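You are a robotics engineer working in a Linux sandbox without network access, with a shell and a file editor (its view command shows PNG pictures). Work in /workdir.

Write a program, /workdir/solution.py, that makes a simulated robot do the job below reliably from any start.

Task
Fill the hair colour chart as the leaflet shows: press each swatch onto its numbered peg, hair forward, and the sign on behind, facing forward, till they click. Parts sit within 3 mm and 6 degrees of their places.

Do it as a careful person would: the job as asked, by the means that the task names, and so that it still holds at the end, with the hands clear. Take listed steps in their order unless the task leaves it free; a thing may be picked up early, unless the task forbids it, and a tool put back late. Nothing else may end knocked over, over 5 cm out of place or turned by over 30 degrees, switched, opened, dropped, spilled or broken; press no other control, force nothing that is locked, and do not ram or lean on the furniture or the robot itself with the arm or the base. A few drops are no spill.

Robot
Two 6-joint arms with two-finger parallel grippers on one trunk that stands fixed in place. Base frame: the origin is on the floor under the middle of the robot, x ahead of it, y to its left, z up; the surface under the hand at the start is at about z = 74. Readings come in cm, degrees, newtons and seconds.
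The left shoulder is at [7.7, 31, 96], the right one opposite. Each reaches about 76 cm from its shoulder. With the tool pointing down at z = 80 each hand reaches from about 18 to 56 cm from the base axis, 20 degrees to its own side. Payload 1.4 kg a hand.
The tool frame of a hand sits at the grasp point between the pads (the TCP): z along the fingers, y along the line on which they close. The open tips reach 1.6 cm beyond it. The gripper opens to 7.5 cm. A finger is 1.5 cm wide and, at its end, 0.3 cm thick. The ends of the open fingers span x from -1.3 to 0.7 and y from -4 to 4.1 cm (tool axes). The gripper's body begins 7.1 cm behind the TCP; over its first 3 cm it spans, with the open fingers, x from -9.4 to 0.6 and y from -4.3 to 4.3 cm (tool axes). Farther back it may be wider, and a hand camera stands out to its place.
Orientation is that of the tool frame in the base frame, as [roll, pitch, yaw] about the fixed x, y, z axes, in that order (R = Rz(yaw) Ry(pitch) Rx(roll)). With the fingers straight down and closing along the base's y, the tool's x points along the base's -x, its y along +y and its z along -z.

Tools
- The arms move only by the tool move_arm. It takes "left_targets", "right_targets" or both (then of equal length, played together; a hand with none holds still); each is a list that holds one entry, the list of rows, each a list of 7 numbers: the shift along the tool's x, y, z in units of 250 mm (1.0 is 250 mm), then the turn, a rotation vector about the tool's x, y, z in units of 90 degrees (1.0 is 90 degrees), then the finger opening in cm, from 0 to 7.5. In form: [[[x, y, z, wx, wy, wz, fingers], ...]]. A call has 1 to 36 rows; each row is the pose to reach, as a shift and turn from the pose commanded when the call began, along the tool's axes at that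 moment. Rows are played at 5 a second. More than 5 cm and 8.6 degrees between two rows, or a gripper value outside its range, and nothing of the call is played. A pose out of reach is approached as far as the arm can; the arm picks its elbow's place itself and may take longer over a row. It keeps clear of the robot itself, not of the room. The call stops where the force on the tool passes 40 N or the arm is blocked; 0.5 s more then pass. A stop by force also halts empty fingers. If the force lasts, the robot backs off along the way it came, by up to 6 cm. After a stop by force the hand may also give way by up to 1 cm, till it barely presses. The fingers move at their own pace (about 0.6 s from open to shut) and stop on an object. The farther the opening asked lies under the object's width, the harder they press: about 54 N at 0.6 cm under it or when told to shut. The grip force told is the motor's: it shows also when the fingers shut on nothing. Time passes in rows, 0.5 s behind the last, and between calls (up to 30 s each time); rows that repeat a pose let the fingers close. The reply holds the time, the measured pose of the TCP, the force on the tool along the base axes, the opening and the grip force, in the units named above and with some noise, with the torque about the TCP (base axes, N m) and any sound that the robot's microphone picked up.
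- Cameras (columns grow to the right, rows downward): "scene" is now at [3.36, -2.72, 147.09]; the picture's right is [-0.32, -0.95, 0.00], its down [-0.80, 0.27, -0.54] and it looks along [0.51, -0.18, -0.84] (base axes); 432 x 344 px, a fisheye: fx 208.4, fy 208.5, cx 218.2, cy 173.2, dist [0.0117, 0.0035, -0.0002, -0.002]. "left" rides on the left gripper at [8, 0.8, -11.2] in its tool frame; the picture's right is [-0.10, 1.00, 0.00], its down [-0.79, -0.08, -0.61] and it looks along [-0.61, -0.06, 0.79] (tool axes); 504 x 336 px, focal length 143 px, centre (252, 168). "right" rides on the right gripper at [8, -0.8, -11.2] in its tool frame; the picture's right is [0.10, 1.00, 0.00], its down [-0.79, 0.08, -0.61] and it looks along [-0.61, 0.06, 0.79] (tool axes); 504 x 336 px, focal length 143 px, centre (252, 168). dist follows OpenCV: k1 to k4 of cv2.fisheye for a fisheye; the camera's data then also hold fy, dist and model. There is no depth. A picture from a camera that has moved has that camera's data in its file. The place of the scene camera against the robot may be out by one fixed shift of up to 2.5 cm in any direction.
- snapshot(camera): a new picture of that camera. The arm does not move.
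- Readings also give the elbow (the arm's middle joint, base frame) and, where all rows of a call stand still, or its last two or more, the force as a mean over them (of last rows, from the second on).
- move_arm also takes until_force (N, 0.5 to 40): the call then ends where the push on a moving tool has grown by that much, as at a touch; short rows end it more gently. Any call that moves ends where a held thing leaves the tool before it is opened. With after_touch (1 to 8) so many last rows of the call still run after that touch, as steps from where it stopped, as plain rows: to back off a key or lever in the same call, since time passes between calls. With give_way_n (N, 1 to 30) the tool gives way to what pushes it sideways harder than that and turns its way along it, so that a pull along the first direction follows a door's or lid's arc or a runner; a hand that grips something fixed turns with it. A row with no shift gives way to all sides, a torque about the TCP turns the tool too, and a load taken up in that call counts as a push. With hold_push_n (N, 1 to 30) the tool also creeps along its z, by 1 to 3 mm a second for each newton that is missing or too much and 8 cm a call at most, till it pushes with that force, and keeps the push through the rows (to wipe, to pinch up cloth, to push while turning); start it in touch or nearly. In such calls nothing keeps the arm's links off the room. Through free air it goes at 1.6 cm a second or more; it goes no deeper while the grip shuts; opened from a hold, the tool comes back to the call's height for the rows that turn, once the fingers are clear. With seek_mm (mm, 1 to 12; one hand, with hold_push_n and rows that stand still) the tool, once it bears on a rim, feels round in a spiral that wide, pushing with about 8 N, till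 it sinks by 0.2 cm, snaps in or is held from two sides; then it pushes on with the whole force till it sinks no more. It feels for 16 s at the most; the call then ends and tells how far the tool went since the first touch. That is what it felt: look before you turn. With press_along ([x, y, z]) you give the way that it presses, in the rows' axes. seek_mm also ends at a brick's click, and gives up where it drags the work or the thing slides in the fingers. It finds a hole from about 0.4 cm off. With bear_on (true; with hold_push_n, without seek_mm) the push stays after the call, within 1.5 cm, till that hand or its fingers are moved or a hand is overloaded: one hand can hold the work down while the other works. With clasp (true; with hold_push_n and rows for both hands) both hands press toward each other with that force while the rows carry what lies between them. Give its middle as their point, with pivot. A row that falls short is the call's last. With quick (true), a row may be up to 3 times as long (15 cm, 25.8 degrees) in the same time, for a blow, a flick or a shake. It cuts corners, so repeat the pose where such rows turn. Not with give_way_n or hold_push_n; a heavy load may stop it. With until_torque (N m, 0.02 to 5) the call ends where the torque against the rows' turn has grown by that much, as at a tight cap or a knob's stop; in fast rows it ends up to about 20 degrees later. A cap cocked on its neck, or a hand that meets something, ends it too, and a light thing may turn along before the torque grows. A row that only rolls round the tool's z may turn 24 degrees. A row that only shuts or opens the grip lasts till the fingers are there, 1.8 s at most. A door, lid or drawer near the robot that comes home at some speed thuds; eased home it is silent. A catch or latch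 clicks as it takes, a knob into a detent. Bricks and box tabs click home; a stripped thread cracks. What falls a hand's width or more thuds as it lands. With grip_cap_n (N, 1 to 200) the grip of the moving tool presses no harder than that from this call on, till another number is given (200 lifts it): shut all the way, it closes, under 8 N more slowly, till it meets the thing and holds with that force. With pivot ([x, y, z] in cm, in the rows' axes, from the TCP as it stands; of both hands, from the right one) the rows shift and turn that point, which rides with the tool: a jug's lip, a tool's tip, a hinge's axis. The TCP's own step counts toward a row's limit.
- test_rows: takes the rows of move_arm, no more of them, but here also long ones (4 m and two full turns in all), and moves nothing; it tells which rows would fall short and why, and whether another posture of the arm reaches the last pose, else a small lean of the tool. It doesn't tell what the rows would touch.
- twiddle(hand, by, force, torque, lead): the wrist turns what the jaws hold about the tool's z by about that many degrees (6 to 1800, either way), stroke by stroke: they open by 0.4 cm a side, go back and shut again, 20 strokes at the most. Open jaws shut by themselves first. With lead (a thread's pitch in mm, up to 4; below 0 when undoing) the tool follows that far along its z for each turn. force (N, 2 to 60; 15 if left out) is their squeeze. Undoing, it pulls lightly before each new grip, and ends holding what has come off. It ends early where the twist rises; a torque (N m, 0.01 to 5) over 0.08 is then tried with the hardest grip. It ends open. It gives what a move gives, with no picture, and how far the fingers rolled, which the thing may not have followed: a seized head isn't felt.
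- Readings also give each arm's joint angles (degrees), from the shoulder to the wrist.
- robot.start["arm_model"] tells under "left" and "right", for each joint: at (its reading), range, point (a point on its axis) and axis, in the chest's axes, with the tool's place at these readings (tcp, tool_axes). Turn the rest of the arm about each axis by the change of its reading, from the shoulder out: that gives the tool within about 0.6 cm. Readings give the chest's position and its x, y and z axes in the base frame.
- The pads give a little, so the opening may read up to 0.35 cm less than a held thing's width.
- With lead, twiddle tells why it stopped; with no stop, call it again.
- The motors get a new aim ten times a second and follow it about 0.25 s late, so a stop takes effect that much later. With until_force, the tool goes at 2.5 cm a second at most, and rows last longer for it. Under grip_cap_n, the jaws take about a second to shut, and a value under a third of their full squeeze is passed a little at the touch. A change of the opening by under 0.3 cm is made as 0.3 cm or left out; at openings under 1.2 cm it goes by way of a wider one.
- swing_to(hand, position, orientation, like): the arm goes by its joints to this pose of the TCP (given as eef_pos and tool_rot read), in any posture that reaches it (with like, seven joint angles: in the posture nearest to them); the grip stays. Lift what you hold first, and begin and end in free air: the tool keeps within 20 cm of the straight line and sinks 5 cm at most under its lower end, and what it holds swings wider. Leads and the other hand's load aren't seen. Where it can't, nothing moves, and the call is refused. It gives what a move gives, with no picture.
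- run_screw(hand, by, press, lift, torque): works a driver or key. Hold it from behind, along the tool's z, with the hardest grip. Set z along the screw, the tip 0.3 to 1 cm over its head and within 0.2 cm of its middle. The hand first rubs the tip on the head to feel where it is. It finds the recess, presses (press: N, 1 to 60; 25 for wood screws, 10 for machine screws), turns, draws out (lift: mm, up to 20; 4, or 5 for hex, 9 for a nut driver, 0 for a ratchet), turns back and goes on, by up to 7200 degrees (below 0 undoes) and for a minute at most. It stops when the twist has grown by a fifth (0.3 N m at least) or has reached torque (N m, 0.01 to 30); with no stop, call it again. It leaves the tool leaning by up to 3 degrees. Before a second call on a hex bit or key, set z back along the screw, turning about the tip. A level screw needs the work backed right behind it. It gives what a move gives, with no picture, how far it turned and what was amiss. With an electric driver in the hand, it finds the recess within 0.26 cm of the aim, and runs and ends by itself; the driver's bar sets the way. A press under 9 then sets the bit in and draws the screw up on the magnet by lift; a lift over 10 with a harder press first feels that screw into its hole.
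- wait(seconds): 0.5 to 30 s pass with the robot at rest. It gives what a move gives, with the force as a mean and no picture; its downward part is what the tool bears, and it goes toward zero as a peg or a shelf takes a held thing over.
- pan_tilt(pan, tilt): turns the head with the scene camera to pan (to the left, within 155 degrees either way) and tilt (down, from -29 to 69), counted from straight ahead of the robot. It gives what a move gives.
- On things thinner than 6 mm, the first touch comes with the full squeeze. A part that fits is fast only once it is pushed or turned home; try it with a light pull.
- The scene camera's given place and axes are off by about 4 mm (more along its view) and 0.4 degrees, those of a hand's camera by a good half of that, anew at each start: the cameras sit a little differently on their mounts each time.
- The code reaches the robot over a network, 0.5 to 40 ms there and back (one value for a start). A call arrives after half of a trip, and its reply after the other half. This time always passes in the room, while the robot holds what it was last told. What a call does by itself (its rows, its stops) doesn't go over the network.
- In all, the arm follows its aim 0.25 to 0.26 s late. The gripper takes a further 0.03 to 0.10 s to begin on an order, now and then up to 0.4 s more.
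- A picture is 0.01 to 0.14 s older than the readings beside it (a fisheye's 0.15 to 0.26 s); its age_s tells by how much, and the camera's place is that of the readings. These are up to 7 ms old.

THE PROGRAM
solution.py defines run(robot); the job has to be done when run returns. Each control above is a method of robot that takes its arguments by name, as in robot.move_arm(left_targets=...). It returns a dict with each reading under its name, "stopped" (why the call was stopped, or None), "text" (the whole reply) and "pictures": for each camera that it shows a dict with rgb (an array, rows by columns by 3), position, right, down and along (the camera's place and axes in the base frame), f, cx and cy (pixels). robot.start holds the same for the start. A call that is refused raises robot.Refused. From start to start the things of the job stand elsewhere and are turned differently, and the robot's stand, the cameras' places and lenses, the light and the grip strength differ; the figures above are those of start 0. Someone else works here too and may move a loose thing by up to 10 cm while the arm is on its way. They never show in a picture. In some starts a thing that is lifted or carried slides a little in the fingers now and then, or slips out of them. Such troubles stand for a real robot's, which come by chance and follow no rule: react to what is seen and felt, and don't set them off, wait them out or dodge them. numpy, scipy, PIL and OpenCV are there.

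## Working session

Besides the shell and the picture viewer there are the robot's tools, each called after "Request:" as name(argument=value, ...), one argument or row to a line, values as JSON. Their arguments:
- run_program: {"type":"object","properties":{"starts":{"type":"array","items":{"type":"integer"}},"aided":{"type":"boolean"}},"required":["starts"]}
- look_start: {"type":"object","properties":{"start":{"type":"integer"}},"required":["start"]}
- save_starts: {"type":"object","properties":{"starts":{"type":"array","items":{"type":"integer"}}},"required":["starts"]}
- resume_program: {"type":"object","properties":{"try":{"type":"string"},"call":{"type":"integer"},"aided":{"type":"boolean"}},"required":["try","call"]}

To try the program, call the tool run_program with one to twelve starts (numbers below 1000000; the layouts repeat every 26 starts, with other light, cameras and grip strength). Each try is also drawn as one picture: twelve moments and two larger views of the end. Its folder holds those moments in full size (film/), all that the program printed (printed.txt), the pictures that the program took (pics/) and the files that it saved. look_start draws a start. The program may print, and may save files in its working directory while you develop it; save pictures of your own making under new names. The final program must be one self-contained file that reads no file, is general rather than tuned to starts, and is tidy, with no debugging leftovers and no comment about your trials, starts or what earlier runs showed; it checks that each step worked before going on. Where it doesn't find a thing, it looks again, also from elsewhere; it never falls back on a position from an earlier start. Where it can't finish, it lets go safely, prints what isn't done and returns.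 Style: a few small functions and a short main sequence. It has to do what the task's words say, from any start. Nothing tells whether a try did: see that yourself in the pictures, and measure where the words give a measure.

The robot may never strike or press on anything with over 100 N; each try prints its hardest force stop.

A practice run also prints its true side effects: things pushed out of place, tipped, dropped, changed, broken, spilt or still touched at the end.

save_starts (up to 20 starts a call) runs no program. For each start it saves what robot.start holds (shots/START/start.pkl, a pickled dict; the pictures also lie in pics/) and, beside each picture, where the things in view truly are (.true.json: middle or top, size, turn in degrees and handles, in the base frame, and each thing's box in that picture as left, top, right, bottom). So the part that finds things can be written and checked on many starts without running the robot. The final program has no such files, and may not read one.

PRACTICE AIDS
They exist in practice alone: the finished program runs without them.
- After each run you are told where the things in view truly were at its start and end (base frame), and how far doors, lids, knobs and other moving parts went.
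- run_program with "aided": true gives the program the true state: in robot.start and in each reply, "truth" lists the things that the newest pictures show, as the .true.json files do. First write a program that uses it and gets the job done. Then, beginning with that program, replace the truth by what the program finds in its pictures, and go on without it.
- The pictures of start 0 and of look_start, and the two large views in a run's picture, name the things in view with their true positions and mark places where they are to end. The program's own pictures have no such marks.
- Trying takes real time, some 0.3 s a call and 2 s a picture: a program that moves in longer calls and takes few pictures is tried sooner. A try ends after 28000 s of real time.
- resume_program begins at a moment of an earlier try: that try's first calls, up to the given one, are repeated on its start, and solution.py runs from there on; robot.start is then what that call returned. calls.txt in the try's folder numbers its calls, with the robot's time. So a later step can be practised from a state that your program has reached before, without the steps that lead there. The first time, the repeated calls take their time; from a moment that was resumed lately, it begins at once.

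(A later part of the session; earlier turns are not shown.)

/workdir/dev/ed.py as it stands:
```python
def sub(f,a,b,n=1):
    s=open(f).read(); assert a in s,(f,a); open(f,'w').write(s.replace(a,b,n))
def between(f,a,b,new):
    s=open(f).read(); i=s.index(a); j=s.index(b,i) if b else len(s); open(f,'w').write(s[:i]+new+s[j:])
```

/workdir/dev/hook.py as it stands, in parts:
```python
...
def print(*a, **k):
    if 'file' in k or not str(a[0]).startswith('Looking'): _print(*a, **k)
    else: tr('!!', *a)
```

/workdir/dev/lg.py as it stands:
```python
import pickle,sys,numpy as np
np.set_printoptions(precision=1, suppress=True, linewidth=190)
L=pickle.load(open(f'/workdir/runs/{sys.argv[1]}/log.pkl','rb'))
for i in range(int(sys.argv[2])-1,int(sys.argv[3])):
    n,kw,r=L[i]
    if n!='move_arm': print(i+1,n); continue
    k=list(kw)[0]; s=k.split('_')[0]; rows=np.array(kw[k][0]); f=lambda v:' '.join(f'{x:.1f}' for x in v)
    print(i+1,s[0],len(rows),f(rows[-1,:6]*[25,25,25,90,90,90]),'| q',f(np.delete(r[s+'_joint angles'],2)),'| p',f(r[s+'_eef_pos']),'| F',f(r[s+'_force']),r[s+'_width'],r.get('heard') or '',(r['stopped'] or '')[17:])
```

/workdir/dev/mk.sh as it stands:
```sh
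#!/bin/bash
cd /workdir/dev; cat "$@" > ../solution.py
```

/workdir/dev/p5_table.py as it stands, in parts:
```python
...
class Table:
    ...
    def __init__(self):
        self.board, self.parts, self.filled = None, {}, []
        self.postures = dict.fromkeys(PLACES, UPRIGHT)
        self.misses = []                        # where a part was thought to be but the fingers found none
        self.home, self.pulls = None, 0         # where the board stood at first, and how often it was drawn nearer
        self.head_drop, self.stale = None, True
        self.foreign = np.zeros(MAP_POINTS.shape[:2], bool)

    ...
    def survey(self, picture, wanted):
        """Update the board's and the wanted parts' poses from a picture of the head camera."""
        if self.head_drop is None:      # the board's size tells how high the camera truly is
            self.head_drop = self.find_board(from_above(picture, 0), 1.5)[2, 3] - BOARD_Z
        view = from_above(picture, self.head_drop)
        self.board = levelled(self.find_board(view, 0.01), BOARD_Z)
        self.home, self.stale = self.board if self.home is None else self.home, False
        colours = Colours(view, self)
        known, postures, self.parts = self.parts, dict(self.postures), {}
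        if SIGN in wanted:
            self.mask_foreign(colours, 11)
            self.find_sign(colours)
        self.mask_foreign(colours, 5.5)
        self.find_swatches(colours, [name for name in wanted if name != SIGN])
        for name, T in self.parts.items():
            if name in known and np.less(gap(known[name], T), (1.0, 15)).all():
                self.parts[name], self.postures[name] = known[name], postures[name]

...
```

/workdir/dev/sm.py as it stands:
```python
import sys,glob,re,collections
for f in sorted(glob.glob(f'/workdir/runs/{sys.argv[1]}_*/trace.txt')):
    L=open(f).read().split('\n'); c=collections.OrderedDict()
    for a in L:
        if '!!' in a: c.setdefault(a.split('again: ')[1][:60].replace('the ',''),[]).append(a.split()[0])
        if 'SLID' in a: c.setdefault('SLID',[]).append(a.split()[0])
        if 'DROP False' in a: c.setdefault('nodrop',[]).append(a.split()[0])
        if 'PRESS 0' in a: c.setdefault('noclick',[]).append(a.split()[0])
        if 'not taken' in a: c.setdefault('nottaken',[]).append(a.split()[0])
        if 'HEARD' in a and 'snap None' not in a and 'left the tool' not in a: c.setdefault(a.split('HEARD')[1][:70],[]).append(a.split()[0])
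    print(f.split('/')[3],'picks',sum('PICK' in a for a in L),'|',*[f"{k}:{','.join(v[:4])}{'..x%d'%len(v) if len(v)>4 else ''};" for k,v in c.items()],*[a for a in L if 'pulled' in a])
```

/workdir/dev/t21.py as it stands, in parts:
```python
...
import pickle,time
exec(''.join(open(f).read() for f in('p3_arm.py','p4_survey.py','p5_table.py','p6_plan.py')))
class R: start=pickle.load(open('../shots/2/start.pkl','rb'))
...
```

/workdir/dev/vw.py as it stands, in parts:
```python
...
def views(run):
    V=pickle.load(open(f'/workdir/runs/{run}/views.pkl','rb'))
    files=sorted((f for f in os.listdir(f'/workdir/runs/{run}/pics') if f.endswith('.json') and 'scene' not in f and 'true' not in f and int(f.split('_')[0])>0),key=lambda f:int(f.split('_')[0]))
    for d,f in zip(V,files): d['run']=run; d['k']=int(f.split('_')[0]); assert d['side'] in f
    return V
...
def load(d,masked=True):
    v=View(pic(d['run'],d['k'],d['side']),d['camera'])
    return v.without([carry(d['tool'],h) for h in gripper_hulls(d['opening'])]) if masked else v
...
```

```bash
cd /workdir/dev; python3 - <<'EOF'
import pickle
V=pickle.load(open('../runs/038_start201/views.pkl','rb'))
for v in V[:16]:
    b=[t for t in v['truth'] if 'board' in t['name']][0]
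    print(v['n'],v['side'],v['tool'][:3,3].round(1),b['centre'],b['yaw'])
EOF
python3 lg.py 038_start201 8 39 | cut -d'|' -f1,3,4 | grep -v snapshot; grep -n "615" ../runs/038_start104/trace.txt; sed -n '/^59[0-9] /,/^66[0-9] /p' ../runs/038_start104/trace.txt | cut -c1-170
```

```text
10 left [38.2 20.1 87.1] [39.1, -1.0, 75.1] 172.0
12 left [38.2 20.1 87.1] [39.1, -1.0, 75.1] 172.0
15 left [37.4  9.4 85.8] [39.1, -1.0, 75.1] 172.0
18 left [38.2 -0.5 87.7] [39.1, -1.0, 75.1] 172.0
21 left [46.8 -5.1 82.5] [41.8, 3.7, 75.1] 171.0
24 left [39.7  1.3 85.2] [41.8, 3.7, 75.1] 171.0
27 left [30.  -4.4 82.5] [41.8, 3.7, 75.1] 171.0
30 left [41.4  0.1 83. ] [41.8, 3.7, 75.1] 171.0
33 left [39.5 20.6 89. ] [41.8, 3.7, 75.1] 171.0
36 left [50.5  4.5 82.5] [41.8, 3.7, 75.1] 171.0
39 left [32.  19.5 84.6] [41.8, 3.7, 75.1] 171.0
50 left [38.8 25.4 84.2] [41.8, 3.7, 75.1] 171.0
52 left [38.8 25.4 84.2] [41.8, 3.7, 75.1] 171.0
55 left [38.6 -3.  84.2] [41.8, 3.7, 75.1] 171.0
58 left [41.3 24.9 83.4] [41.8, 3.7, 75.1] 171.0
61 left [30.   2.3 81.4] [41.8, 3.7, 75.1] 171.0
8 l 19 10.0 -30.7 8.7 1.2 14.7 13.2 | p 38.4 19.9 87.5 | F -2.0 0.5 0.4 7.5  
9 l 1 -0.0 0.4 -0.2 -0.3 -0.2 0.2 | p 38.4 19.9 87.5 | F 0.4 0.4 0.4 7.5  
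11 l 1 -0.0 0.0 -0.0 -0.0 0.0 -0.1 | p 38.4 19.9 87.5 | F -0.1 0.4 0.8 7.5  
13 l 13 6.6 -8.1 4.3 9.5 -40.5 -5.0 | p 36.4 9.2 84.9 | F 1.8 -0.9 -1.0 7.5  
14 l 1 0.0 0.2 0.3 -0.6 0.7 0.4 | p 36.4 9.2 84.9 | F -0.4 -0.2 0.6 7.5  
16 l 15 4.0 -9.1 -2.8 -14.9 -13.5 -7.3 | p 37.6 -0.6 87.5 | F -0.6 1.7 -0.1 7.5  
17 l 1 -0.1 0.1 -0.0 -0.0 0.6 0.1 | p 37.6 -0.6 87.5 | F -0.1 -0.5 0.6 7.5  
19 l 17 2.0 -9.7 6.1 -0.3 50.1 -15.1 | p 46.3 -5.4 82.1 | F -2.2 1.0 0.2 7.5  
20 l 1 0.2 0.1 -0.3 0.1 -0.4 0.0 | p 46.3 -5.4 82.1 | F 0.1 -0.6 1.2 7.5  
22 l 33 -1.6 8.7 -4.9 -21.1 -7.3 102.1 | p 39.4 1.1 85.5 | F 3.2 -2.2 -0.1 7.5  
23 l 1 0.0 0.1 0.3 0.2 0.1 -0.6 | p 39.4 1.2 85.4 | F 2.3 -3.1 0.8 7.5  
25 l 15 3.3 -10.5 2.3 -3.5 -15.2 44.8 | p 30.1 -4.5 82.2 | F 1.6 -2.0 0.0 7.5  
26 l 1 0.3 -0.1 0.3 0.4 0.7 -0.6 | p 30.1 -4.5 82.2 | F 0.5 -1.1 0.5 7.5  
28 l 12 3.1 11.8 1.1 6.2 -35.0 8.1 | p 41.4 -0.2 82.3 | F 1.9 -0.6 0.9 7.5  
29 l 1 0.2 -0.3 0.3 0.4 1.0 -0.7 | p 41.3 -0.3 82.2 | F 0.5 0.8 -0.2 7.5  
31 l 20 11.8 -2.8 -17.7 -43.6 5.0 -55.2 | p 39.1 20.1 87.9 | F 0.8 -0.5 0.1 7.5  
32 l 1 -0.1 -0.3 0.1 0.7 0.2 0.6 | p 39.0 20.0 87.9 | F 1.8 -0.4 -0.3 7.5  
34 l 32 -9.0 -11.4 14.9 58.8 -5.7 80.6 | p 50.1 3.5 82.3 | F -1.4 0.7 -0.3 7.5  
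35 l 1 0.0 0.0 -0.5 -0.4 0.7 -0.2 | p 50.1 3.6 82.3 | F 0.4 0.3 0.2 7.5  
37 l 21 -1.2 -23.2 -6.1 2.9 8.7 -6.1 | p 31.5 18.5 84.5 | F 2.2 -0.2 0.2 7.5  
38 l 1 -0.1 0.0 0.1 0.4 -0.3 0.0 | p 31.4 18.5 84.5 | F -0.1 -0.2 -0.2 7.5  
212:615    HEARD None stopped in row 3 (left hand): the held thing left the tool; the commanded pose is now the measured one
213:615   SETBACK in advance the left arm was stopped: stopped in row 3 (left hand): the held thing left the tool; the commanded pose is now the measured one share 0.92/145
214:615 !! Looking again: the left arm was stopped: stopped in row 3 (left hand): the held thing left the tool; the commanded pose is now the measured one
595  held 0.43 [-0.    0.05 -0.   -0.03 -0.   -0.16]
596 STAGE sign [36.  6.] 0
603 PICK sign left (0, 0, 0, 0, 0, 0)
606  part ['0.94/150', '0.55/51', '0.60/56'] [ 0.18 -0.01 -0.22 -0.1 ]  
609  part2 share 0.92/145 [ 0.04 -0.01  0.03  0.03]
614  held 0.43 [ 0.   -0.09  0.    0.    0.    0.07]
615    HEARD None stopped in row 3 (left hand): the held thing left the tool; the commanded pose is now the measured one
615   SETBACK in advance the left arm was stopped: stopped in row 3 (left hand): the held thing left the tool; the commanded pose is now the measured one share 0.92/145
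615 !! Looking again: the left arm was stopped: stopped in row 3 (left hand): the held thing left the tool; the commanded pose is now the measured one
622 survey [ 40.96 -10.43] 14 missing [] tilted [] off []
622 PICK sign left (0, 0, 0, 0, 0, 0)
625  part ['0.99/159', '0.55/51', '0.53/49'] [-0.15 -0.19  0.14  0.02]  
628  part2 share 0.92/145 [ 0.16 -0.02  0.01 -0.01]
633  held 0.43 [ 0.   -0.06 -0.    0.03  0.    0.16]
634 SEAT sign
637  load share 1.00/75 [-0.13  0.1  -0.12  0.06 -0.02 -0.03] 0.43 
637  place share 1.00/56 [-0.01  0.24 -0.1   0.14  0.08  3.13] true[0.02 0.09 3.2  0.  ] tilt 0
643  load share 1.00/75 [ 0.09 -0.18  0.02  0.    0.   -0.02] 0.43 
643  place share 1.00/55 [ 0.38  0.17 -0.   -0.11  0.25  1.38] true[-0.18  0.14  1.5   0.  ] tilt 1
644  DROP True calls 1 [ 0.09  0.07 -0.01  0.02  0.01 -0.02]
647    HEARD snap None
648  PRESS 1 calls 4 [ 0.27  0.09 -0.01  0.    0.09 -0.14]
650 BOARD pulled [-7.4 -4.3] 0
707 survey [ 49.47 -10.18] 13 missing [] tilted [] off []
```

```bash
cd /workdir/dev; python3 - <<'EOF'
from ed import *
sub('p5_table.py', "        self.home, self.stale = self.board if self.home is None else self.home, False\n", "        self.home, self.stale = self.home if self.pulls else self.board, False\n")
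sub('p5_table.py', "# where the board stood at first, and how often it was drawn nearer", "# where the board stood before it was drawn nearer, and how often")
EOF
grep -n "self.home" p5_table.py; ./mk.sh p[1-8]_*.py hook.py
```

```text
28:        self.home, self.pulls = None, 0         # where the board stood before it was drawn nearer, and how often
61:        self.home, self.stale = self.home if self.pulls else self.board, False
```

Request:
run_program(
  starts=[208,209,210,211,212,213,214,215,216,217,219,221],
  aided=true,
)

```text
start 208: the program ran to its end; ended at 1086 s after 704 calls; force stops 0; side effects: none; picture: runs/039_start208/film.png
truly, at the start (base frame, cm): colour chart board middle [49.4, -6.2, 75.1], turned 15.0 degrees; rose pink hair swatch middle [45.7, 15.9, 74.9], turned -103.0 degrees; copper hair swatch middle [50.9, 22.2, 74.9], turned -86.0 degrees; teal hair swatch middle [47.9, 31.5, 74.9], turned -97.0 degrees; platinum hair swatch middle [58.0, 14.1, 74.9], turned -108.0 degrees; cherry red hair swatch middle [67.3, 17.4, 74.9], turned -98.0 degrees; black hair swatch middle [57.7, 34.0, 74.9], turned 21.0 degrees; moss green hair swatch middle [42.1, -26.5, 74.9], turned -58.0 degrees; golden hair swatch middle [52.0, -30.0, 74.9], turned -102.0 degrees; violet hair swatch middle [44.7, -38.5, 74.9], turned -165.0 degrees; chestnut hair swatch middle [66.0, -26.3, 74.9], turned -56.0 degrees; ink blue hair swatch middle [61.4, -34.0, 74.9], turned -101.0 degrees; slate grey hair swatch middle [52.9, -39.9, 74.9], turned -13.0 degrees; hair colour sign middle [74.6, -33.9, 77.4], turned -99.0 degrees
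truly, at the end (base frame, cm): colour chart board middle [49.6, -4.5, 75.1], turned 18.0 degrees; rose pink hair swatch middle [44.6, -12.8, 76.3], turned 17.0 degrees; copper hair swatch middle [46.4, -2.4, 76.3], turned 17.0 degrees; teal hair swatch middle [58.5, -8.4, 76.3], turned 16.0 degrees; platinum hair swatch middle [55.7, 0.6, 76.3], turned 17.0 degrees; cherry red hair swatch middle [39.9, -14.3, 76.3], turned 17.0 degrees; black hair swatch middle [37.1, -5.3, 76.3], turned 18.0 degrees; moss green hair swatch middle [63.3, -6.8, 76.3], turned 19.0 degrees; golden hair swatch middle [51.1, -0.9, 76.3], turned 18.0 degrees; violet hair swatch middle [49.2, -11.3, 76.3], turned 17.0 degrees; chestnut hair swatch middle [41.7, -3.9, 76.3], turned 18.0 degrees; ink blue hair swatch middle [53.9, -9.8, 76.3], turned 18.0 degrees; slate grey hair swatch middle [60.4, 2.1, 76.3], turned 17.0 degrees; hair colour sign middle [46.6, 5.0, 78.8], turned 18.0 degrees
The chart is complete.

start 209: the program ran to its end; ended at 958 s after 666 calls; force stops 0; side effects: none; picture: runs/039_start209/film.png
truly, at the start (base frame, cm): colour chart board middle [53.0, -5.5, 75.1], turned -87.0 degrees; rose pink hair swatch middle [43.7, 17.1, 74.9], turned -77.0 degrees; copper hair swatch middle [47.5, 22.6, 74.9], turned -89.0 degrees; teal hair swatch middle [37.9, 27.6, 74.9], turned -78.0 degrees; platinum hair swatch middle [54.7, 14.3, 74.9], turned -93.0 degrees; cherry red hair swatch middle [66.4, 17.9, 74.9], turned -67.0 degrees; black hair swatch middle [58.2, 26.1, 74.9], turned -3.0 degrees; moss green hair swatch middle [46.5, -26.1, 74.9], turned -97.0 degrees; golden hair swatch middle [36.5, -25.7, 74.9], turned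 -101.0 degrees; violet hair swatch middle [35.9, -34.6, 74.9], turned 177.0 degrees; chestnut hair swatch middle [58.5, -26.3, 74.9], turned -89.0 degrees; ink blue hair swatch middle [53.9, -33.8, 74.9], turned -61.0 degrees; slate grey hair swatch middle [53.7, -44.6, 74.9], turned -64.0 degrees; hair colour sign middle [67.5, -32.0, 77.4], turned -107.0 degrees
truly, at the end (base frame, cm): colour chart board middle [53.5, -7.7, 75.1], turned -88.0 degrees; rose pink hair swatch middle [46.8, -0.6, 76.3], turned -87.0 degrees; copper hair swatch middle [56.4, -5.1, 76.3], turned -88.0 degrees; teal hair swatch middle [47.3, -15.2, 76.3], turned -90.0 degrees; platinum hair swatch middle [56.7, -14.9, 76.3], turned -89.0 degrees; cherry red hair swatch middle [46.7, 4.4, 76.3], turned -88.0 degrees; black hair swatch middle [56.1, 4.7, 76.3], turned -89.0 degrees; moss green hair swatch middle [47.4, -20.1, 76.3], turned -89.0 degrees; golden hair swatch middle [56.5, -10.1, 76.3], turned -88.0 degrees; violet hair swatch middle [47.0, -5.4, 76.3], turned -89.0 degrees; chestnut hair swatch middle [56.2, -0.2, 76.3], turned -88.0 degrees; ink blue hair swatch middle [47.1, -10.3, 76.3], turned -88.0 degrees; slate grey hair swatch middle [56.8, -19.8, 76.3], turned -89.0 degrees; hair colour sign middle [63.4, -7.3, 78.8], turned -88.0 degrees
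The chart is complete.

start 210: the program ran to its end; ended at 867 s after 604 calls; force stops 0; side effects: none; picture: runs/039_start210/film.png
truly, at the start (base frame, cm): colour chart board middle [50.9, -0.9, 75.1], turned -90.0 degrees; rose pink hair swatch middle [39.4, 21.1, 74.9], turned -21.0 degrees; copper hair swatch middle [44.8, 28.4, 74.9], turned -92.0 degrees; teal hair swatch middle [41.6, 36.6, 74.9], turned -91.0 degrees; platinum hair swatch middle [52.6, 20.5, 74.9], turned 82.0 degrees; cherry red hair swatch middle [58.9, 26.4, 74.9], turned 92.0 degrees; black hair swatch middle [59.3, 37.2, 74.9], turned -68.0 degrees; moss green hair swatch middle [39.1, -21.0, 74.9], turned -101.0 degrees; golden hair swatch middle [41.2, -27.1, 74.9], turned -99.0 degrees; violet hair swatch middle [47.1, -38.9, 74.9], turned -64.0 degrees; chestnut hair swatch middle [59.9, -20.0, 74.9], turned -83.0 degrees; ink blue hair swatch middle [63.0, -28.3, 74.9], turned -107.0 degrees; slate grey hair swatch middle [52.2, -28.2, 74.9], turned -70.0 degrees; hair colour sign middle [79.1, -22.3, 77.4], turned -76.0 degrees
truly, at the end (base frame, cm): colour chart board middle [51.6, 0.4, 75.1], turned -88.0 degrees; rose pink hair swatch middle [45.0, 7.5, 76.3], turned -87.0 degrees; copper hair swatch middle [54.5, 2.9, 76.3], turned -89.0 degrees; teal hair swatch middle [45.4, -7.1, 76.3], turned -89.0 degrees; platinum hair swatch middle [54.8, -6.9, 76.3], turned -88.0 degrees; cherry red hair swatch middle [44.9, 12.5, 76.3], turned -89.0 degrees; black hair swatch middle [54.3, 12.7, 76.3], turned -89.0 degrees; moss green hair swatch middle [45.6, -12.0, 76.3], turned -89.0 degrees; golden hair swatch middle [54.7, -2.0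, 76.3], turned -88.0 degrees; violet hair swatch middle [45.1, 2.6, 76.3], turned -87.0 degrees; chestnut hair swatch middle [54.4, 7.8, 76.3], turned -88.0 degrees; ink blue hair swatch middle [45.3, -2.2, 76.3], turned -89.0 degrees; slate grey hair swatch middle [55.0, -11.8, 76.3], turned -89.0 degrees; hair colour sign middle [61.5, 0.7, 78.8], turned -88.0 degrees
The chart is complete.

start 211: the program ran to its end; ended at 1156 s after 759 calls; force stops 0; side effects: none; picture: runs/039_start211/film.png
truly, at the start (base frame, cm): colour chart board middle [49.2, -1.1, 75.1], turned -9.0 degrees; rose pink hair swatch middle [44.7, 21.1, 74.9], turned -112.0 degrees; copper hair swatch middle [33.4, 20.4, 74.9], turned -116.0 degrees; teal hair swatch middle [41.0, 29.2, 74.9], turned -45.0 degrees; platinum hair swatch middle [54.9, 17.3, 74.9], turned -76.0 degrees; cherry red hair swatch middle [66.1, 23.9, 74.9], turned -72.0 degrees; black hair swatch middle [66.0, 35.5, 74.9], turned -124.0 degrees; moss green hair swatch middle [45.8, -20.0, 74.9], turned -52.0 degrees; golden hair swatch middle [42.4, -28.6, 74.9], turned -104.0 degrees; violet hair swatch middle [44.0, -35.4, 74.9], turned -76.0 degrees; chestnut hair swatch middle [62.4, -21.6, 74.9], turned -92.0 degrees; ink blue hair swatch middle [58.2, -29.0, 74.9], turned 79.0 degrees; slate grey hair swatch middle [58.5, -38.2, 74.9], turned 59.0 degrees; hair colour sign middle [71.7, -20.6, 77.4], turned -107.0 degrees
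truly, at the end (base frame, cm): colour chart board middle [49.2, -2.8, 75.1], turned -10.0 degrees; rose pink hair swatch middle [40.9, -7.9, 76.3], turned -10.0 degrees; copper hair swatch middle [47.3, 0.5, 76.3], turned -10.0 degrees; teal hair swatch middle [55.4, -10.3, 76.3], turned -10.0 degrees; platinum hair swatch middle [56.9, -1.1, 76.3], turned -11.0 degrees; cherry red hair swatch middle [36.1, -7.1, 76.3], turned -10.0 degrees; black hair swatch middle [37.6, 2.2, 76.3], turned -10.0 degrees; moss green hair swatch middle [60.3, -11.2, 76.3], turned -10.0 degrees; golden hair swatch middle [52.1, -0.3, 76.3], turned -11.0 degrees; violet hair swatch middle [45.7, -8.7, 76.3], turned -11.0 degrees; chestnut hair swatch middle [42.5, 1.4, 76.3], turned -9.0 degrees; ink blue hair swatch middle [50.6, -9.5, 76.3], turned -9.0 degrees; slate grey hair swatch middle [61.9, -1.9, 76.3], turned -9.0 degrees; hair colour sign middle [50.9, 7.0, 78.8], turned -10.0 degrees
The chart is complete.

start 212: the program ran to its end; ended at 1095 s after 711 calls; force stops 0; side effects: none; picture: runs/039_start212/film.png
truly, at the start (base frame, cm): colour chart board middle [38.7, -0.3, 75.1], turned 83.0 degrees; rose pink hair swatch middle [43.0, 21.4, 74.9], turned -89.0 degrees; copper hair swatch middle [39.6, 27.1, 74.9], turned -87.0 degrees; teal hair swatch middle [39.9, 37.4, 74.9], turned -90.0 degrees; platinum hair swatch middle [57.5, 21.0, 74.9], turned -108.0 degrees; cherry red hair swatch middle [53.6, 29.9, 74.9], turned -91.0 degrees; black hair swatch middle [61.7, 36.1, 74.9], turned -74.0 degrees; moss green hair swatch middle [46.0, -20.5, 74.9], turned -86.0 degrees; golden hair swatch middle [43.7, -29.5, 74.9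], turned -99.0 degrees; violet hair swatch middle [39.1, -36.0, 74.9], turned -82.0 degrees; chestnut hair swatch middle [57.3, -8.2, 74.9], turned -86.0 degrees; ink blue hair swatch middle [57.9, -19.8, 74.9], turned -60.0 degrees; slate grey hair swatch middle [58.7, -27.3, 74.9], turned -90.0 degrees; hair colour sign middle [66.5, -27.6, 77.4], turned -91.0 degrees
truly, at the end (base frame, cm): colour chart board middle [38.7, -0.3, 75.1], turned 83.0 degrees; rose pink hair swatch middle [44.2, -8.3, 76.3], turned 82.0 degrees; copper hair swatch middle [35.4, -2.3, 76.3], turned 83.0 degrees; teal hair swatch middle [45.9, 6.2, 76.3], turned 82.0 degrees; platinum hair swatch middle [36.6, 7.4, 76.3], turned 83.0 degrees; cherry red hair swatch middle [43.6, -13.2, 76.3], turned 82.0 degrees; black hair swatch middle [34.3, -12.1, 76.3], turned 82.0 degrees; moss green hair swatch middle [46.5, 11.2, 76.3], turned 83.0 degrees; golden hair swatch middle [36.0, 2.6, 76.3], turned 84.0 degrees; violet hair swatch middle [44.8, -3.4, 76.3], turned 84.0 degrees; chestnut hair swatch middle [34.9, -7.1, 76.3], turned 84.0 degrees; ink blue hair swatch middle [45.4, 1.5, 76.3], turned 84.0 degrees; slate grey hair swatch middle [37.2, 12.3, 76.3], turned 85.0 degrees; hair colour sign middle [28.9, 0.9, 78.8], turned 83.0 degrees
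The chart is complete.

start 213: the program ran to its end; ended at 1061 s after 693 calls; force stops 0; side effects: none; picture: runs/039_start213/film.png
truly, at the start (base frame, cm): colour chart board middle [41.0, 1.8, 75.1], turned 173.0 degrees; rose pink hair swatch middle [42.7, 22.6, 74.9], turned -103.0 degrees; copper hair swatch middle [47.3, 28.7, 74.9], turned -86.0 degrees; teal hair swatch middle [34.2, 34.8, 74.9], turned -104.0 degrees; platinum hair swatch middle [54.8, 19.1, 74.9], turned -86.0 degrees; cherry red hair swatch middle [58.6, 26.4, 74.9], turned -73.0 degrees; black hair swatch middle [55.0, 35.8, 74.9], turned -125.0 degrees; moss green hair swatch middle [38.7, -18.1, 74.9], turned -111.0 degrees; golden hair swatch middle [38.6, -25.3, 74.9], turned 93.0 degrees; violet hair swatch middle [41.0, -31.9, 74.9], turned -99.0 degrees; chestnut hair swatch middle [54.5, -17.8, 74.9], turned -91.0 degrees; ink blue hair swatch middle [51.2, -26.0, 74.9], turned -73.0 degrees; slate grey hair swatch middle [51.4, -34.3, 74.9], turned -119.0 degrees; hair colour sign middle [73.6, -18.6, 77.4], turned -103.0 degrees
truly, at the end (base frame, cm): colour chart board middle [39.1, 1.9, 75.1], turned 171.0 degrees; rose pink hair swatch middle [47.3, 7.1, 76.3], turned 171.0 degrees; copper hair swatch middle [41.1, -1.4, 76.3], turned 171.0 degrees; teal hair swatch middle [32.9, 9.3, 76.3], turned 170.0 degrees; platinum hair swatch middle [31.4, 0.0, 76.3], turned 172.0 degrees; cherry red hair swatch middle [52.1, 6.4, 76.3], turned 172.0 degrees; black hair swatch middle [50.8, -2.9, 76.3], turned 171.0 degrees; moss green hair swatch middle [28.0, 10.1, 76.3], turned 171.0 degrees; golden hair swatch middle [36.2,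 -0.7, 76.3], turned 171.0 degrees; violet hair swatch middle [42.4, 7.9, 76.3], turned 172.0 degrees; chestnut hair swatch middle [45.9, -2.2, 76.3], turned 172.0 degrees; ink blue hair swatch middle [37.6, 8.6, 76.3], turned 172.0 degrees; slate grey hair swatch middle [26.6, 0.8, 76.3], turned 170.0 degrees; hair colour sign middle [37.6, -7.9, 78.8], turned 171.0 degrees
The chart is complete.

start 214: the program ran to its end; ended at 1010 s after 707 calls; force stops 0; side effects: none; picture: runs/039_start214/film.png
truly, at the start (base frame, cm): colour chart board middle [48.6, 0.4, 75.1], turned -91.0 degrees; rose pink hair swatch middle [37.3, 20.5, 74.9], turned -82.0 degrees; copper hair swatch middle [39.6, 26.8, 74.9], turned -79.0 degrees; teal hair swatch middle [44.2, 36.3, 74.9], turned -110.0 degrees; platinum hair swatch middle [55.9, 20.1, 74.9], turned -98.0 degrees; cherry red hair swatch middle [53.5, 26.5, 74.9], turned -66.0 degrees; black hair swatch middle [57.4, 34.6, 74.9], turned 42.0 degrees; moss green hair swatch middle [41.7, -21.0, 74.9], turned -96.0 degrees; golden hair swatch middle [43.0, -27.3, 74.9], turned -115.0 degrees; violet hair swatch middle [35.5, -36.4, 74.9], turned -59.0 degrees; chestnut hair swatch middle [59.1, -21.3, 74.9], turned -120.0 degrees; ink blue hair swatch middle [54.7, -28.7, 74.9], turned -92.0 degrees; slate grey hair swatch middle [65.3, -35.5, 74.9], turned -84.0 degrees; hair colour sign middle [73.2, -19.7, 77.4], turned -61.0 degrees
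truly, at the end (base frame, cm): colour chart board middle [48.6, 1.8, 75.1], turned -90.0 degrees; rose pink hair swatch middle [42.1, 9.1, 76.3], turned -90.0 degrees; copper hair swatch middle [51.5, 4.2, 76.3], turned -90.0 degrees; teal hair swatch middle [42.2, -5.7, 76.3], turned -89.0 degrees; platinum hair swatch middle [51.6, -5.6, 76.3], turned -89.0 degrees; cherry red hair swatch middle [42.1, 13.9, 76.3], turned -89.0 degrees; black hair swatch middle [51.5, 14.1, 76.3], turned -90.0 degrees; moss green hair swatch middle [42.2, -10.5, 76.3], turned -90.0 degrees; golden hair swatch middle [51.6, -0.6, 76.3], turned -91.0 degrees; violet hair swatch middle [42.1, 4.2, 76.3], turned -90.0 degrees; chestnut hair swatch middle [51.5, 9.1, 76.3], turned -90.0 degrees; ink blue hair swatch middle [42.2, -0.7, 76.3], turned -90.0 degrees; slate grey hair swatch middle [51.6, -10.4, 76.3], turned -90.0 degrees; hair colour sign middle [70.6, -20.4, 74.8], turned -71.0 degrees
Not done: sign

start 215: the program ran to its end; ended at 1225 s after 777 calls; force stops 0; side effects: none; picture: runs/039_start215/film.png
truly, at the start (base frame, cm): colour chart board middle [44.9, -0.1, 75.1], turned 94.0 degrees; rose pink hair swatch middle [45.6, 22.5, 74.9], turned -79.0 degrees; copper hair swatch middle [40.7, 28.0, 74.9], turned -96.0 degrees; teal hair swatch middle [43.7, 33.6, 74.9], turned -80.0 degrees; platinum hair swatch middle [60.4, 21.0, 74.9], turned -106.0 degrees; cherry red hair swatch middle [61.0, 28.0, 74.9], turned -94.0 degrees; black hair swatch middle [62.0, 39.0, 74.9], turned -102.0 degrees; moss green hair swatch middle [47.4, -20.9, 74.9], turned -65.0 degrees; golden hair swatch middle [39.7, -28.1, 74.9],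 turned -101.0 degrees; violet hair swatch middle [36.7, -36.6, 74.9], turned -86.0 degrees; chestnut hair swatch middle [58.4, -22.2, 74.9], turned -102.0 degrees; ink blue hair swatch middle [59.1, -28.4, 74.9], turned -98.0 degrees; slate grey hair swatch middle [48.5, -37.1, 74.9], turned -127.0 degrees; hair colour sign middle [72.2, -18.0, 74.8], turned 60.0 degrees
truly, at the end (base frame, cm): colour chart board middle [44.9, -0.1, 75.1], turned 94.0 degrees; rose pink hair swatch middle [51.8, -7.0, 76.3], turned 93.0 degrees; copper hair swatch middle [42.1, -2.8, 76.3], turned 93.0 degrees; teal hair swatch middle [50.7, 7.7, 76.3], turned 94.0 degrees; platinum hair swatch middle [41.3, 7.0, 76.3], turned 94.0 degrees; cherry red hair swatch middle [52.2, -11.9, 76.3], turned 93.0 degrees; black hair swatch middle [42.8, -12.6, 76.3], turned 93.0 degrees; moss green hair swatch middle [50.3, 12.6, 76.3], turned 95.0 degrees; golden hair swatch middle [41.7, 2.1, 76.3], turned 95.0 degrees; violet hair swatch middle [51.5, -2.0, 76.3], turned 95.0 degrees; chestnut hair swatch middle [42.4, -7.6, 76.3], turned 95.0 degrees; ink blue hair swatch middle [51.1, 2.9, 76.3], turned 96.0 degrees; slate grey hair swatch middle [41.0, 11.9, 76.3], turned 96.0 degrees; hair colour sign middle [35.0, -0.9, 78.8], turned 94.0 degrees
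The chart is complete.

start 216: the program ran to its end; ended at 932 s after 653 calls; force stops 0; side effects: none; picture: runs/039_start216/film.png
truly, at the start (base frame, cm): colour chart board middle [52.5, -5.3, 75.1], turned -90.0 degrees; rose pink hair swatch middle [33.6, 10.0, 74.9], turned -82.0 degrees; copper hair swatch middle [39.1, 22.5, 74.9], turned -112.0 degrees; teal hair swatch middle [45.6, 35.1, 74.9], turned -174.0 degrees; platinum hair swatch middle [59.8, 16.3, 74.9], turned -102.0 degrees; cherry red hair swatch middle [53.4, 23.7, 74.9], turned -109.0 degrees; black hair swatch middle [55.4, 34.8, 74.9], turned -96.0 degrees; moss green hair swatch middle [42.3, -24.7, 74.9], turned -95.0 degrees; golden hair swatch middle [37.3, -31.4, 74.9], turned -76.0 degrees; violet hair swatch middle [42.5, -40.2, 74.9], turned -50.0 degrees; chestnut hair swatch middle [56.0, -27.4, 74.9], turned -110.0 degrees; ink blue hair swatch middle [54.8, -34.1, 74.9], turned -71.0 degrees; slate grey hair swatch middle [69.8, -36.8, 74.9], turned 110.0 degrees; hair colour sign middle [67.6, -24.1, 77.4], turned -96.0 degrees
truly, at the end (base frame, cm): colour chart board middle [53.5, -7.9, 75.1], turned -91.0 degrees; rose pink hair swatch middle [47.3, -0.5, 76.3], turned -90.0 degrees; copper hair swatch middle [56.6, -5.6, 76.3], turned -91.0 degrees; teal hair swatch middle [46.9, -15.1, 76.3], turned -91.0 degrees; platinum hair swatch middle [56.3, -15.3, 76.3], turned -93.0 degrees; cherry red hair swatch middle [47.4, 4.5, 76.3], turned -91.0 degrees; black hair swatch middle [56.8, 4.3, 76.3], turned -92.0 degrees; moss green hair swatch middle [46.8, -20.1, 76.3], turned -90.0 degrees; golden hair swatch middle [56.5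, -10.5, 76.3], turned -91.0 degrees; violet hair swatch middle [47.2, -5.3, 76.3], turned -91.0 degrees; chestnut hair swatch middle [56.7, -0.6, 76.3], turned -92.0 degrees; ink blue hair swatch middle [47.1, -10.2, 76.3], turned -91.0 degrees; slate grey hair swatch middle [56.2, -20.3, 76.3], turned -91.0 degrees; hair colour sign middle [63.4, -8.1, 78.8], turned -92.0 degrees
The chart is complete.

start 217: the program ran to its end; ended at 291 s after 164 calls; force stops 0; side effects: none; picture: runs/039_start217/film.png
truly, at the start (base frame, cm): colour chart board middle [41.8, -4.7, 75.1], turned -10.0 degrees; rose pink hair swatch middle [43.6, 15.5, 74.9], turned -70.0 degrees; copper hair swatch middle [35.0, 22.9, 74.9], turned -105.0 degrees; teal hair swatch middle [42.0, 29.5, 74.9], turned -79.0 degrees; platinum hair swatch middle [58.2, 15.8, 74.9], turned -136.0 degrees; cherry red hair swatch middle [50.7, 23.6, 74.9], turned -83.0 degrees; black hair swatch middle [61.6, 34.2, 74.9], turned -92.0 degrees; moss green hair swatch middle [47.6, -24.8, 74.9], turned -66.0 degrees; golden hair swatch middle [32.9, -29.3, 74.9], turned -91.0 degrees; violet hair swatch middle [36.1, -42.2, 74.9], turned -93.0 degrees; chestnut hair swatch middle [57.6, -26.0, 74.9], turned 128.0 degrees; ink blue hair swatch middle [56.5, -33.8, 74.9], turned -69.0 degrees; slate grey hair swatch middle [51.0, -41.9, 74.9], turned -77.0 degrees; hair colour sign middle [65.7, -32.0, 77.4], turned -82.0 degrees
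truly, at the end (base frame, cm): colour chart board middle [41.8, -4.7, 75.1], turned -10.0 degrees; rose pink hair swatch middle [43.6, 15.5, 74.9], turned -70.0 degrees; copper hair swatch middle [35.0, 22.9, 74.9], turned -105.0 degrees; teal hair swatch middle [42.0, 29.5, 74.9], turned -79.0 degrees; platinum hair swatch middle [58.2, 15.8, 74.9], turned -136.0 degrees; cherry red hair swatch middle [50.7, 23.6, 74.9], turned -83.0 degrees; black hair swatch middle [61.6, 34.2, 74.9], turned -92.0 degrees; moss green hair swatch middle [47.6, -24.8, 74.9], turned -66.0 degrees; golden hair swatch middle [32.9, -29.3, 74.9], turned -91.0 degrees; violet hair swatch middle [36.1, -42.2, 74.9], turned -93.0 degrees; chestnut hair swatch middle [57.6, -26.0, 74.9], turned 128.0 degrees; ink blue hair swatch middle [56.5, -33.8, 74.9], turned -69.0 degrees; slate grey hair swatch middle [51.0, -41.9, 74.9], turned -77.0 degrees; hair colour sign middle [65.7, -32.0, 77.4], turned -82.0 degrees
Not done: black, chestnut, copper, golden, platinum, slate grey, cherry red, rose pink, violet, ink blue, teal, moss green, sign

start 219: the program ran to its end; ended at 1132 s after 732 calls; force stops 0; side effects: none; picture: runs/039_start219/film.png
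truly, at the start (base frame, cm): colour chart board middle [42.7, -1.7, 75.1], turned 175.0 degrees; rose pink hair swatch middle [47.5, 14.8, 74.9], turned -98.0 degrees; copper hair swatch middle [33.1, 22.1, 74.9], turned -120.0 degrees; teal hair swatch middle [46.5, 29.6, 74.9], turned -62.0 degrees; platinum hair swatch middle [66.0, 19.4, 74.9], turned -75.0 degrees; cherry red hair swatch middle [64.1, 26.6, 74.9], turned -77.0 degrees; black hair swatch middle [63.7, 35.5, 74.9], turned -17.0 degrees; moss green hair swatch middle [47.8, -20.8, 74.9], turned -88.0 degrees; golden hair swatch middle [46.6, -26.8, 74.9], turned -84.0 degrees; violet hair swatch middle [44.0, -38.1, 74.9], turned -88.0 degrees; chestnut hair swatch middle [64.5, -19.2, 74.9], turned -61.0 degrees; ink blue hair swatch middle [59.7, -27.2, 74.9], turned -62.0 degrees; slate grey hair swatch middle [56.7, -38.1, 74.9], turned -88.0 degrees; hair colour sign middle [76.4, -24.7, 77.4], turned -69.0 degrees
truly, at the end (base frame, cm): colour chart board middle [40.4, -1.8, 75.1], turned 177.0 degrees; rose pink hair swatch middle [48.1, 4.3, 76.3], turned 177.0 degrees; copper hair swatch middle [42.7, -4.9, 76.3], turned 177.0 degrees; teal hair swatch middle [33.4, 5.0, 76.3], turned 177.0 degrees; platinum hair swatch middle [32.9, -4.3, 76.3], turned 176.0 degrees; cherry red hair swatch middle [53.0, 4.0, 76.3], turned 177.0 degrees; black hair swatch middle [52.5, -5.4, 76.3], turned 176.0 degrees; moss green hair swatch middle [28.5, 5.3, 76.3], turned 178.0 degrees; golden hair swatch middle [37.8, -4.6, 76.3], turned 178.0 degrees; violet hair swatch middle [43.1, 4.5, 76.3], turned 178.0 degrees; chestnut hair swatch middle [47.6, -5.1, 76.3], turned 176.0 degrees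; ink blue hair swatch middle [38.3, 4.8, 76.3], turned 178.0 degrees; slate grey hair swatch middle [27.9, -4.1, 76.3], turned 178.0 degrees; hair colour sign middle [39.9, -11.6, 78.8], turned 177.0 degrees
The chart is complete.

start 221: the program ran to its end; ended at 709 s after 507 calls; force stops 0; side effects: none; picture: runs/039_start221/film.png
truly, at the start (base frame, cm): colour chart board middle [43.7, -1.8, 75.1], turned -91.0 degrees; rose pink hair swatch middle [43.6, 22.5, 74.9], turned -105.0 degrees; copper hair swatch middle [39.3, 28.3, 74.9], turned -95.0 degrees; teal hair swatch middle [45.9, 37.7, 74.9], turned -60.0 degrees; platinum hair swatch middle [57.9, 19.8, 74.9], turned -86.0 degrees; cherry red hair swatch middle [54.6, 25.0, 74.9], turned -79.0 degrees; black hair swatch middle [63.8, 38.7, 74.9], turned -118.0 degrees; moss green hair swatch middle [47.5, -21.9, 74.9], turned 82.0 degrees; golden hair swatch middle [37.1, -23.8, 74.9], turned -127.0 degrees; violet hair swatch middle [42.4, -39.5, 74.9], turned -85.0 degrees; chestnut hair swatch middle [61.7, -16.3, 74.9], turned -82.0 degrees; ink blue hair swatch middle [58.1, -28.8, 74.9], turned -98.0 degrees; slate grey hair swatch middle [53.5, -36.9, 74.9], turned -104.0 degrees; hair colour sign middle [72.0, -22.2, 77.4], turned -91.0 degrees
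truly, at the end (base frame, cm): colour chart board middle [43.7, -1.8, 75.1], turned -91.0 degrees; rose pink hair swatch middle [37.4, 5.6, 76.3], turned -92.0 degrees; copper hair swatch middle [46.7, 0.5, 76.3], turned -91.0 degrees; teal hair swatch middle [37.1, -9.1, 76.3], turned -91.0 degrees; platinum hair swatch middle [46.5, -9.3, 76.3], turned -91.0 degrees; cherry red hair swatch middle [37.5, 10.5, 76.3], turned -91.0 degrees; black hair swatch middle [46.9, 10.3, 76.3], turned -91.0 degrees; moss green hair swatch middle [37.0, -14.1, 76.3], turned -90.0 degrees; golden hair swatch middle [46.6, -4.3, 76.3], turned -93.0 degrees; violet hair swatch middle [37.3, 0.7, 76.3], turned -92.0 degrees; chestnut hair swatch middle [46.8, 5.5, 76.3], turned -92.0 degrees; ink blue hair swatch middle [37.2, -4.2, 76.3], turned -91.0 degrees; slate grey hair swatch middle [46.4, -14.2, 76.3], turned -91.0 degrees; hair colour sign middle [53.6, -2.0, 78.8], turned -91.0 degrees
The chart is complete.
```

```bash
cd /workdir/dev; python3 sm.py 039 | cut -c1-330; cat ../runs/039_start217/trace.txt | cut -c1-200; sed -n '/PICK sign/,$p' ../runs/039_start214/trace.txt | head -30 | cut -c1-200
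```

```text
039_start208 picks 20 | nottaken:116; 79 BOARD pulled [0. 0.] 0 [-8. -1.] 650 BOARD pulled [-8.2 -0.9] 4
039_start209 picks 20 | black has been moved:118; nottaken:129; 81 BOARD pulled [0. 0.] 0 [-7. -2.] 616 BOARD pulled [-6.9 -2.2] -1
039_start210 picks 16 | nodrop:301; 82 BOARD pulled [0. 0.] 0 [-6.  1.] 561 BOARD pulled [-5.6  1. ] 1
039_start211 picks 23 | fingers do not get to chestnut:175; chestnut has been moved:188; nodrop:695; 79 BOARD pulled [0. 0.] 0 [-8.  0.] 706 BOARD pulled [-8.2 -0.3] -1
039_start212 picks 26 |
039_start213 picks 21 | nodrop:294,301,309; left arm was stopped: stopped in row 14 (left hand): the:555; 181 BOARD pulled [0. 0.] 0 [-2.  0.]
039_start214 picks 15 | nottaken:112; nodrop:135,142,153,160..x7; fingers missed sign:565; fallen sign is out of reach:572,575,578,581..x29; 79 BOARD pulled [0. 0.] 0 [-4.  1.] 659 BOARD pulled [-4.9  1.4] 1
039_start215 picks 28 | chestnut has been moved:138; nodrop:280,289,296,303;
039_start216 picks 19 | nodrop:169; nottaken:301; 81 BOARD pulled [0. 0.] 0 [-7. -2.] 607 BOARD pulled [-7.9 -2.5] -1
039_start217 picks 0 | left arm's views of board do not agree:39,78,117,157;
039_start219 picks 25 | nottaken:112; SLID:383; right arm was stopped: stopped in row 36 (right hand): t:385; left arm was stopped: stopped in row 12 (left hand): the:438; 83 BOARD pulled [0. 0.] 0 [-2.  0.]
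039_start221 picks 15 |
7 survey [41.53 -5.16] -10 missing [] tilted [] off []
39   SETBACK in calibrate the left arm's views of the board do not agree share 0.83/421
39 !! Looking again: the left arm's views of the board do not agree
46 survey [41.53 -5.16] -10 missing [] tilted [] off []
78   SETBACK in calibrate the left arm's views of the board do not agree share 0.70/341
78 !! Looking again: the left arm's views of the board do not agree
85 survey [41.53 -5.16] -10 missing [] tilted [] off []
117   SETBACK in calibrate the left arm's views of the board do not agree share 0.76/369
117 !! Looking again: the left arm's views of the board do not agree
125 survey [41.53 -5.16] -10 missing [] tilted [] off []
157   SETBACK in calibrate the left arm's views of the board do not agree share 0.75/363
157 !! Looking again: the left arm's views of the board do not agree
164 survey [41.53 -5.16] -10 missing [] tilted [] off []
551 PICK sign right (-2, 0, 15, 45, 0, 0)
554  part ['1.00/107', '0.35/36', '0.38/39'] [-0.85  0.06  0.21 -0.26]  
557  part2 share 0.86/108 [-0.09  0.03 -0.01  0.07]
565   SETBACK in pick the fingers missed the sign share 0.86/108
565 !! Looking again: the fingers missed the sign
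572 survey [42.82  0.96] -90 missing [] tilted [('hair c', [70.6, -20.4, 74.8], 100)] off ['sign']
572   SETBACK in advance the fallen sign is out of reach share 0.94/146
572 !! Looking again: the fallen sign is out of reach
575 survey [42.82  0.96] -90 missing [] tilted [('hair c', [70.6, -20.4, 74.8], 100)] off ['sign']
575   SETBACK in advance the fallen sign is out of reach share 0.94/146
575 !! Looking again: the fallen sign is out of reach
578 survey [42.82  0.96] -90 missing [] tilted [('hair c', [70.6, -20.4, 74.8], 100)] off ['sign']
578   SETBACK in advance the fallen sign is out of reach share 0.94/146
578 !! Looking again: the fallen sign is out of reach
581 survey [42.82  0.95] -90 missing [] tilted [('hair c', [70.6, -20.4, 74.8], 100)] off ['sign']
581   SETBACK in advance the fallen sign is out of reach share 0.94/146
581 !! Looking again: the fallen sign is out of reach
584 survey [42.82  0.95] -90 missing [] tilted [('hair c', [70.6, -20.4, 74.8], 100)] off ['sign']
584   SETBACK in advance the fallen sign is out of reach share 0.94/146
584 !! Looking again: the fallen sign is out of reach
587 survey [42.83  0.95] -90 missing [] tilted [('hair c', [70.6, -20.4, 74.8], 100)] off ['sign']
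587   SETBACK in advance the fallen sign is out of reach share 0.94/146
587 !! Looking again: the fallen sign is out of reach
590 survey [42.82  0.96] -90 missing [] tilted [('hair c', [70.6, -20.4, 74.8], 100)] off ['sign']
590   SETBACK in advance the fallen sign is out of reach share 0.94/146
590 !! Looking again: the fallen sign is out of reach
593 survey [42.82  0.95] -90 missing [] tilted [('hair c', [70.6, -20.4, 74.8], 100)] off ['sign']
593   SETBACK in advance the fallen sign is out of reach share 0.93/145
593 !! Looking again: the fallen sign is out of reach
596 survey [42.82  0.96] -90 missing [] tilted [('hair c', [70.6, -20.4, 74.8], 100)] off ['sign']
```

```bash
cd /workdir/dev; ls ../runs/039_start217/pics | head -20 | tr '\n' ' '; cat vw.py; cat t6.py; python3 lg.py 039_start214 552 570 | cut -c1-160
```

```text
000_left.json 000_left.png 000_right.json 000_right.png 000_scene.json 000_scene.png 008_scene.json 008_scene.png 012_left.json 012_left.png 014_left.json 014_left.png 018_left.json 018_left.png 022_left.json 022_left.png 025_left.json 025_left.png 029_left.json 029_left.png """dev: load views of a run"""
from lay import *
import pickle,os
exec(''.join(open('/workdir/dev/'+f).read() for f in('p3_arm.py','p4_survey.py','p5_table.py','p6_plan.py','p7_skills.py')))
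from PIL import Image
np.set_printoptions(precision=2, suppress=True, linewidth=190)
def views(run):
    V=pickle.load(open(f'/workdir/runs/{run}/views.pkl','rb'))
    files=sorted((f for f in os.listdir(f'/workdir/runs/{run}/pics') if f.endswith('.json') and 'scene' not in f and 'true' not in f and int(f.split('_')[0])>0),key=lambda f:int(f.split('_')[0]))
    for d,f in zip(V,files): d['run']=run; d['k']=int(f.split('_')[0]); assert d['side'] in f
    return V
def pic(run,n,side):
    b=f"/workdir/runs/{run}/pics/{n:03d}_{side}"; p=json.load(open(b+'.json')); p['rgb']=np.array(Image.open(b+'.png').convert('RGB')); return p
def load(d,masked=True):
    v=View(pic(d['run'],d['k'],d['side']),d['camera'])
    return v.without([carry(d['tool'],h) for h in gripper_hulls(d['opening'])]) if masked else v
def tthing(d,name): return [t for t in d['truth'] if name in t['name']][0]
def tpose(d,name):
    t=tthing(d,name); return at(*t['centre'],t['yaw'])@(at(0,0,.3) if name=='board' else at(0,0,-3.4) if name=='sign' else at(0,2.82,-.9))
def crop(v,T,edges,half=40,k=4,text='',centre=(0,0,.9),gain=1.):
    c=np.round(v.project(T,[centre])[0]).astype(int); im=cv2.getRectSubPix(np.clip(v.rgb*gain,0,255).astype(np.uint8),(2*half+1,)*2,tuple(map(float,c))); im=cv2.resize(im,None,fx=k,fy=k,interpolation=cv2.INTER_CUBIC)
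    for T2,E,col in edges:
        px=v.project(T2,E[:,:3])
        for p,s in zip(px,v.shows(px)): cv2.circle(im,tuple(map(int,(p-c+half+.5)*k)),1,col if s else (0,0,255),-1)
    im=np.ascontiguousarray(im[::-1,::-1,::-1]); cv2.putText(im,text,(2,12),0,.4,(0,255,255)); return im
def sheet(ims,cols):
    ims=ims+[ims[0]*0]*(-len(ims)%cols); cv2.imwrite('/tmp/a.png',np.vstack([np.hstack(ims[i:i+cols]) for i in range(0,len(ims),cols)]))
from vw import *
# whole pictures with board edges: t6.py run:n run:n ...
ims=[]
for a in sys.argv[1:]:
    run,n=a.split(':'); d=[d for d in views(run) if d['n']==int(n)][0]; v=load(d); tb=Table(); tb.board,tb.parts,tb.filled=d['board'],d['parts'],d['filled']
    v=v.without(tb.hulls([d['load'],*SWATCHES])+(part_hulls(d['load'],d['tool']@d['held']) if d['load'] else []))
    E=board_edges(v.eye(tb.board),tb.filled); px=v.project(tb.board,E[:,:3]); im=np.clip(v.rgb,0,255).astype(np.uint8); k=1.4; im=cv2.resize(im,None,fx=k,fy=k,interpolation=cv2.INTER_CUBIC)
    for p,s in zip(px,v.shows(px)): cv2.circle(im,tuple(map(int,np.clip((p+.5)*k,-999,9999))),1,(255,0,0) if s else (0,0,255),-1)
    im=np.ascontiguousarray(im[::-1,::-1,::-1]); cv2.putText(im,a,(2,12),0,.5,(0,255,255)); ims.append(im)
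sheet(ims,2)
552 r 20 -32.1 -7.2 -2.4 -31.5 -31.6 63.8 | q 6.2 64.4 47.8 23.6 86.8 74.1 | p 71.5 -17.7 85.8 | F -4.5 -0.6 0.3 3.33  
553 r 1 0.2 0.1 -0.5 0.3 -0.0 -0.5 | q 6.3 64.3 47.9 23.5 86.9 74.0 | p 71.5 -17.6 85.8 | F -2.2 0.9 0.6 3.33  
554 snapshot
555 r 3 1.2 -3.4 3.7 0.8 -0.4 0.6 | q 6.6 68.5 49.0 18.4 87.5 75.0 | p 71.8 -17.4 81.7 | F 0.5 -0.2 1.3 3.33  
556 r 1 -0.5 0.9 -0.5 -0.5 0.0 0.0 | q 6.5 68.6 49.0 18.2 87.4 74.9 | p 71.9 -17.5 81.8 | F 0.0 -0.2 -0.6 3.33  
557 snapshot
558 r 1 0.1 0.5 -0.3 -1.5 -0.7 -0.6 | q 6.6 68.3 50.8 16.4 87.8 74.9 | p 71.8 -17.4 81.3 | F 4.4 0.8 -0.7 3.33  
559 r 3 0.8 -4.0 3.1 1.9 0.8 0.4 | q 6.6 70.8 53.0 11.1 87.6 74.8 | p 71.7 -17.5 78.3 | F -3.0 -0.8 2.2 3.33  
560 r 2 -1.2 1.2 -2.2 -1.9 -0.7 0.1 | q 5.9 67.9 58.3 9.1 87.4 74.6 | p 70.8 -18.3 78.5 | F 3.9 0.3 -1.1 2.64  
561 r 1 -0.2 -0.8 -0.8 0.0 0.0 0.0 | q 5.5 64.6 64.5 6.5 87.4 74.4 | p 69.7 -18.9 78.7 | F 8.1 0.8 -2.2 2.05  
562 r 1 -0.1 -1.0 -0.6 0.0 0.0 0.0 | q 5.0 62.5 70.0 3.3 86.7 74.0 | p 68.6 -19.4 78.2 | F 4.1 0.4 -1.0 1.65  
563 r 1 -0.1 -1.2 -0.3 0.0 0.0 0.0 | q 4.4 60.8 74.7 0.5 86.4 73.3 | p 67.5 -20.0 77.7 | F 2.0 0.5 -0.9 1.35  
564 r 1 0.4 -1.3 1.5 1.7 0.4 0.6 | q 4.6 62.1 71.7 1.4 86.5 73.8 | p 68.4 -19.8 78.0 | F -6.2 0.7 2.0 1.35  
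565 r 4 -0.1 0.9 -0.5 -1.0 -0.4 -0.2 | q 4.6 62.1 71.5 1.6 86.5 73.8 | p 68.5 -19.8 78.1 | F -0.4 -0.1 0.4 0.0  
566 r 4 -0.0 0.1 -0.1 -0.0 0.0 -0.0 | q 4.6 62.1 71.5 1.6 86.5 73.8 | p 68.5 -19.8 78.2 | F 0.0 0.0 0.0 3.0  
567 r 4 -1.1 4.6 -4.2 -1.0 -0.3 -0.1 | q 4.6 56.2 70.5 8.5 86.5 73.8 | p 68.4 -19.7 83.1 | F -0.3 -0.9 -2.0 3.0  
568 r 28 -13.1 -27.9 -42.5 42.8 21.7 -19.9 | q -41.1 8.3 100.0 74.4 89.5 4.6 | p 25.5 -46.4 96.3 | F 2.0 -0.2 -0.2 3.0  
569 swing_to
570 pan_tilt
```

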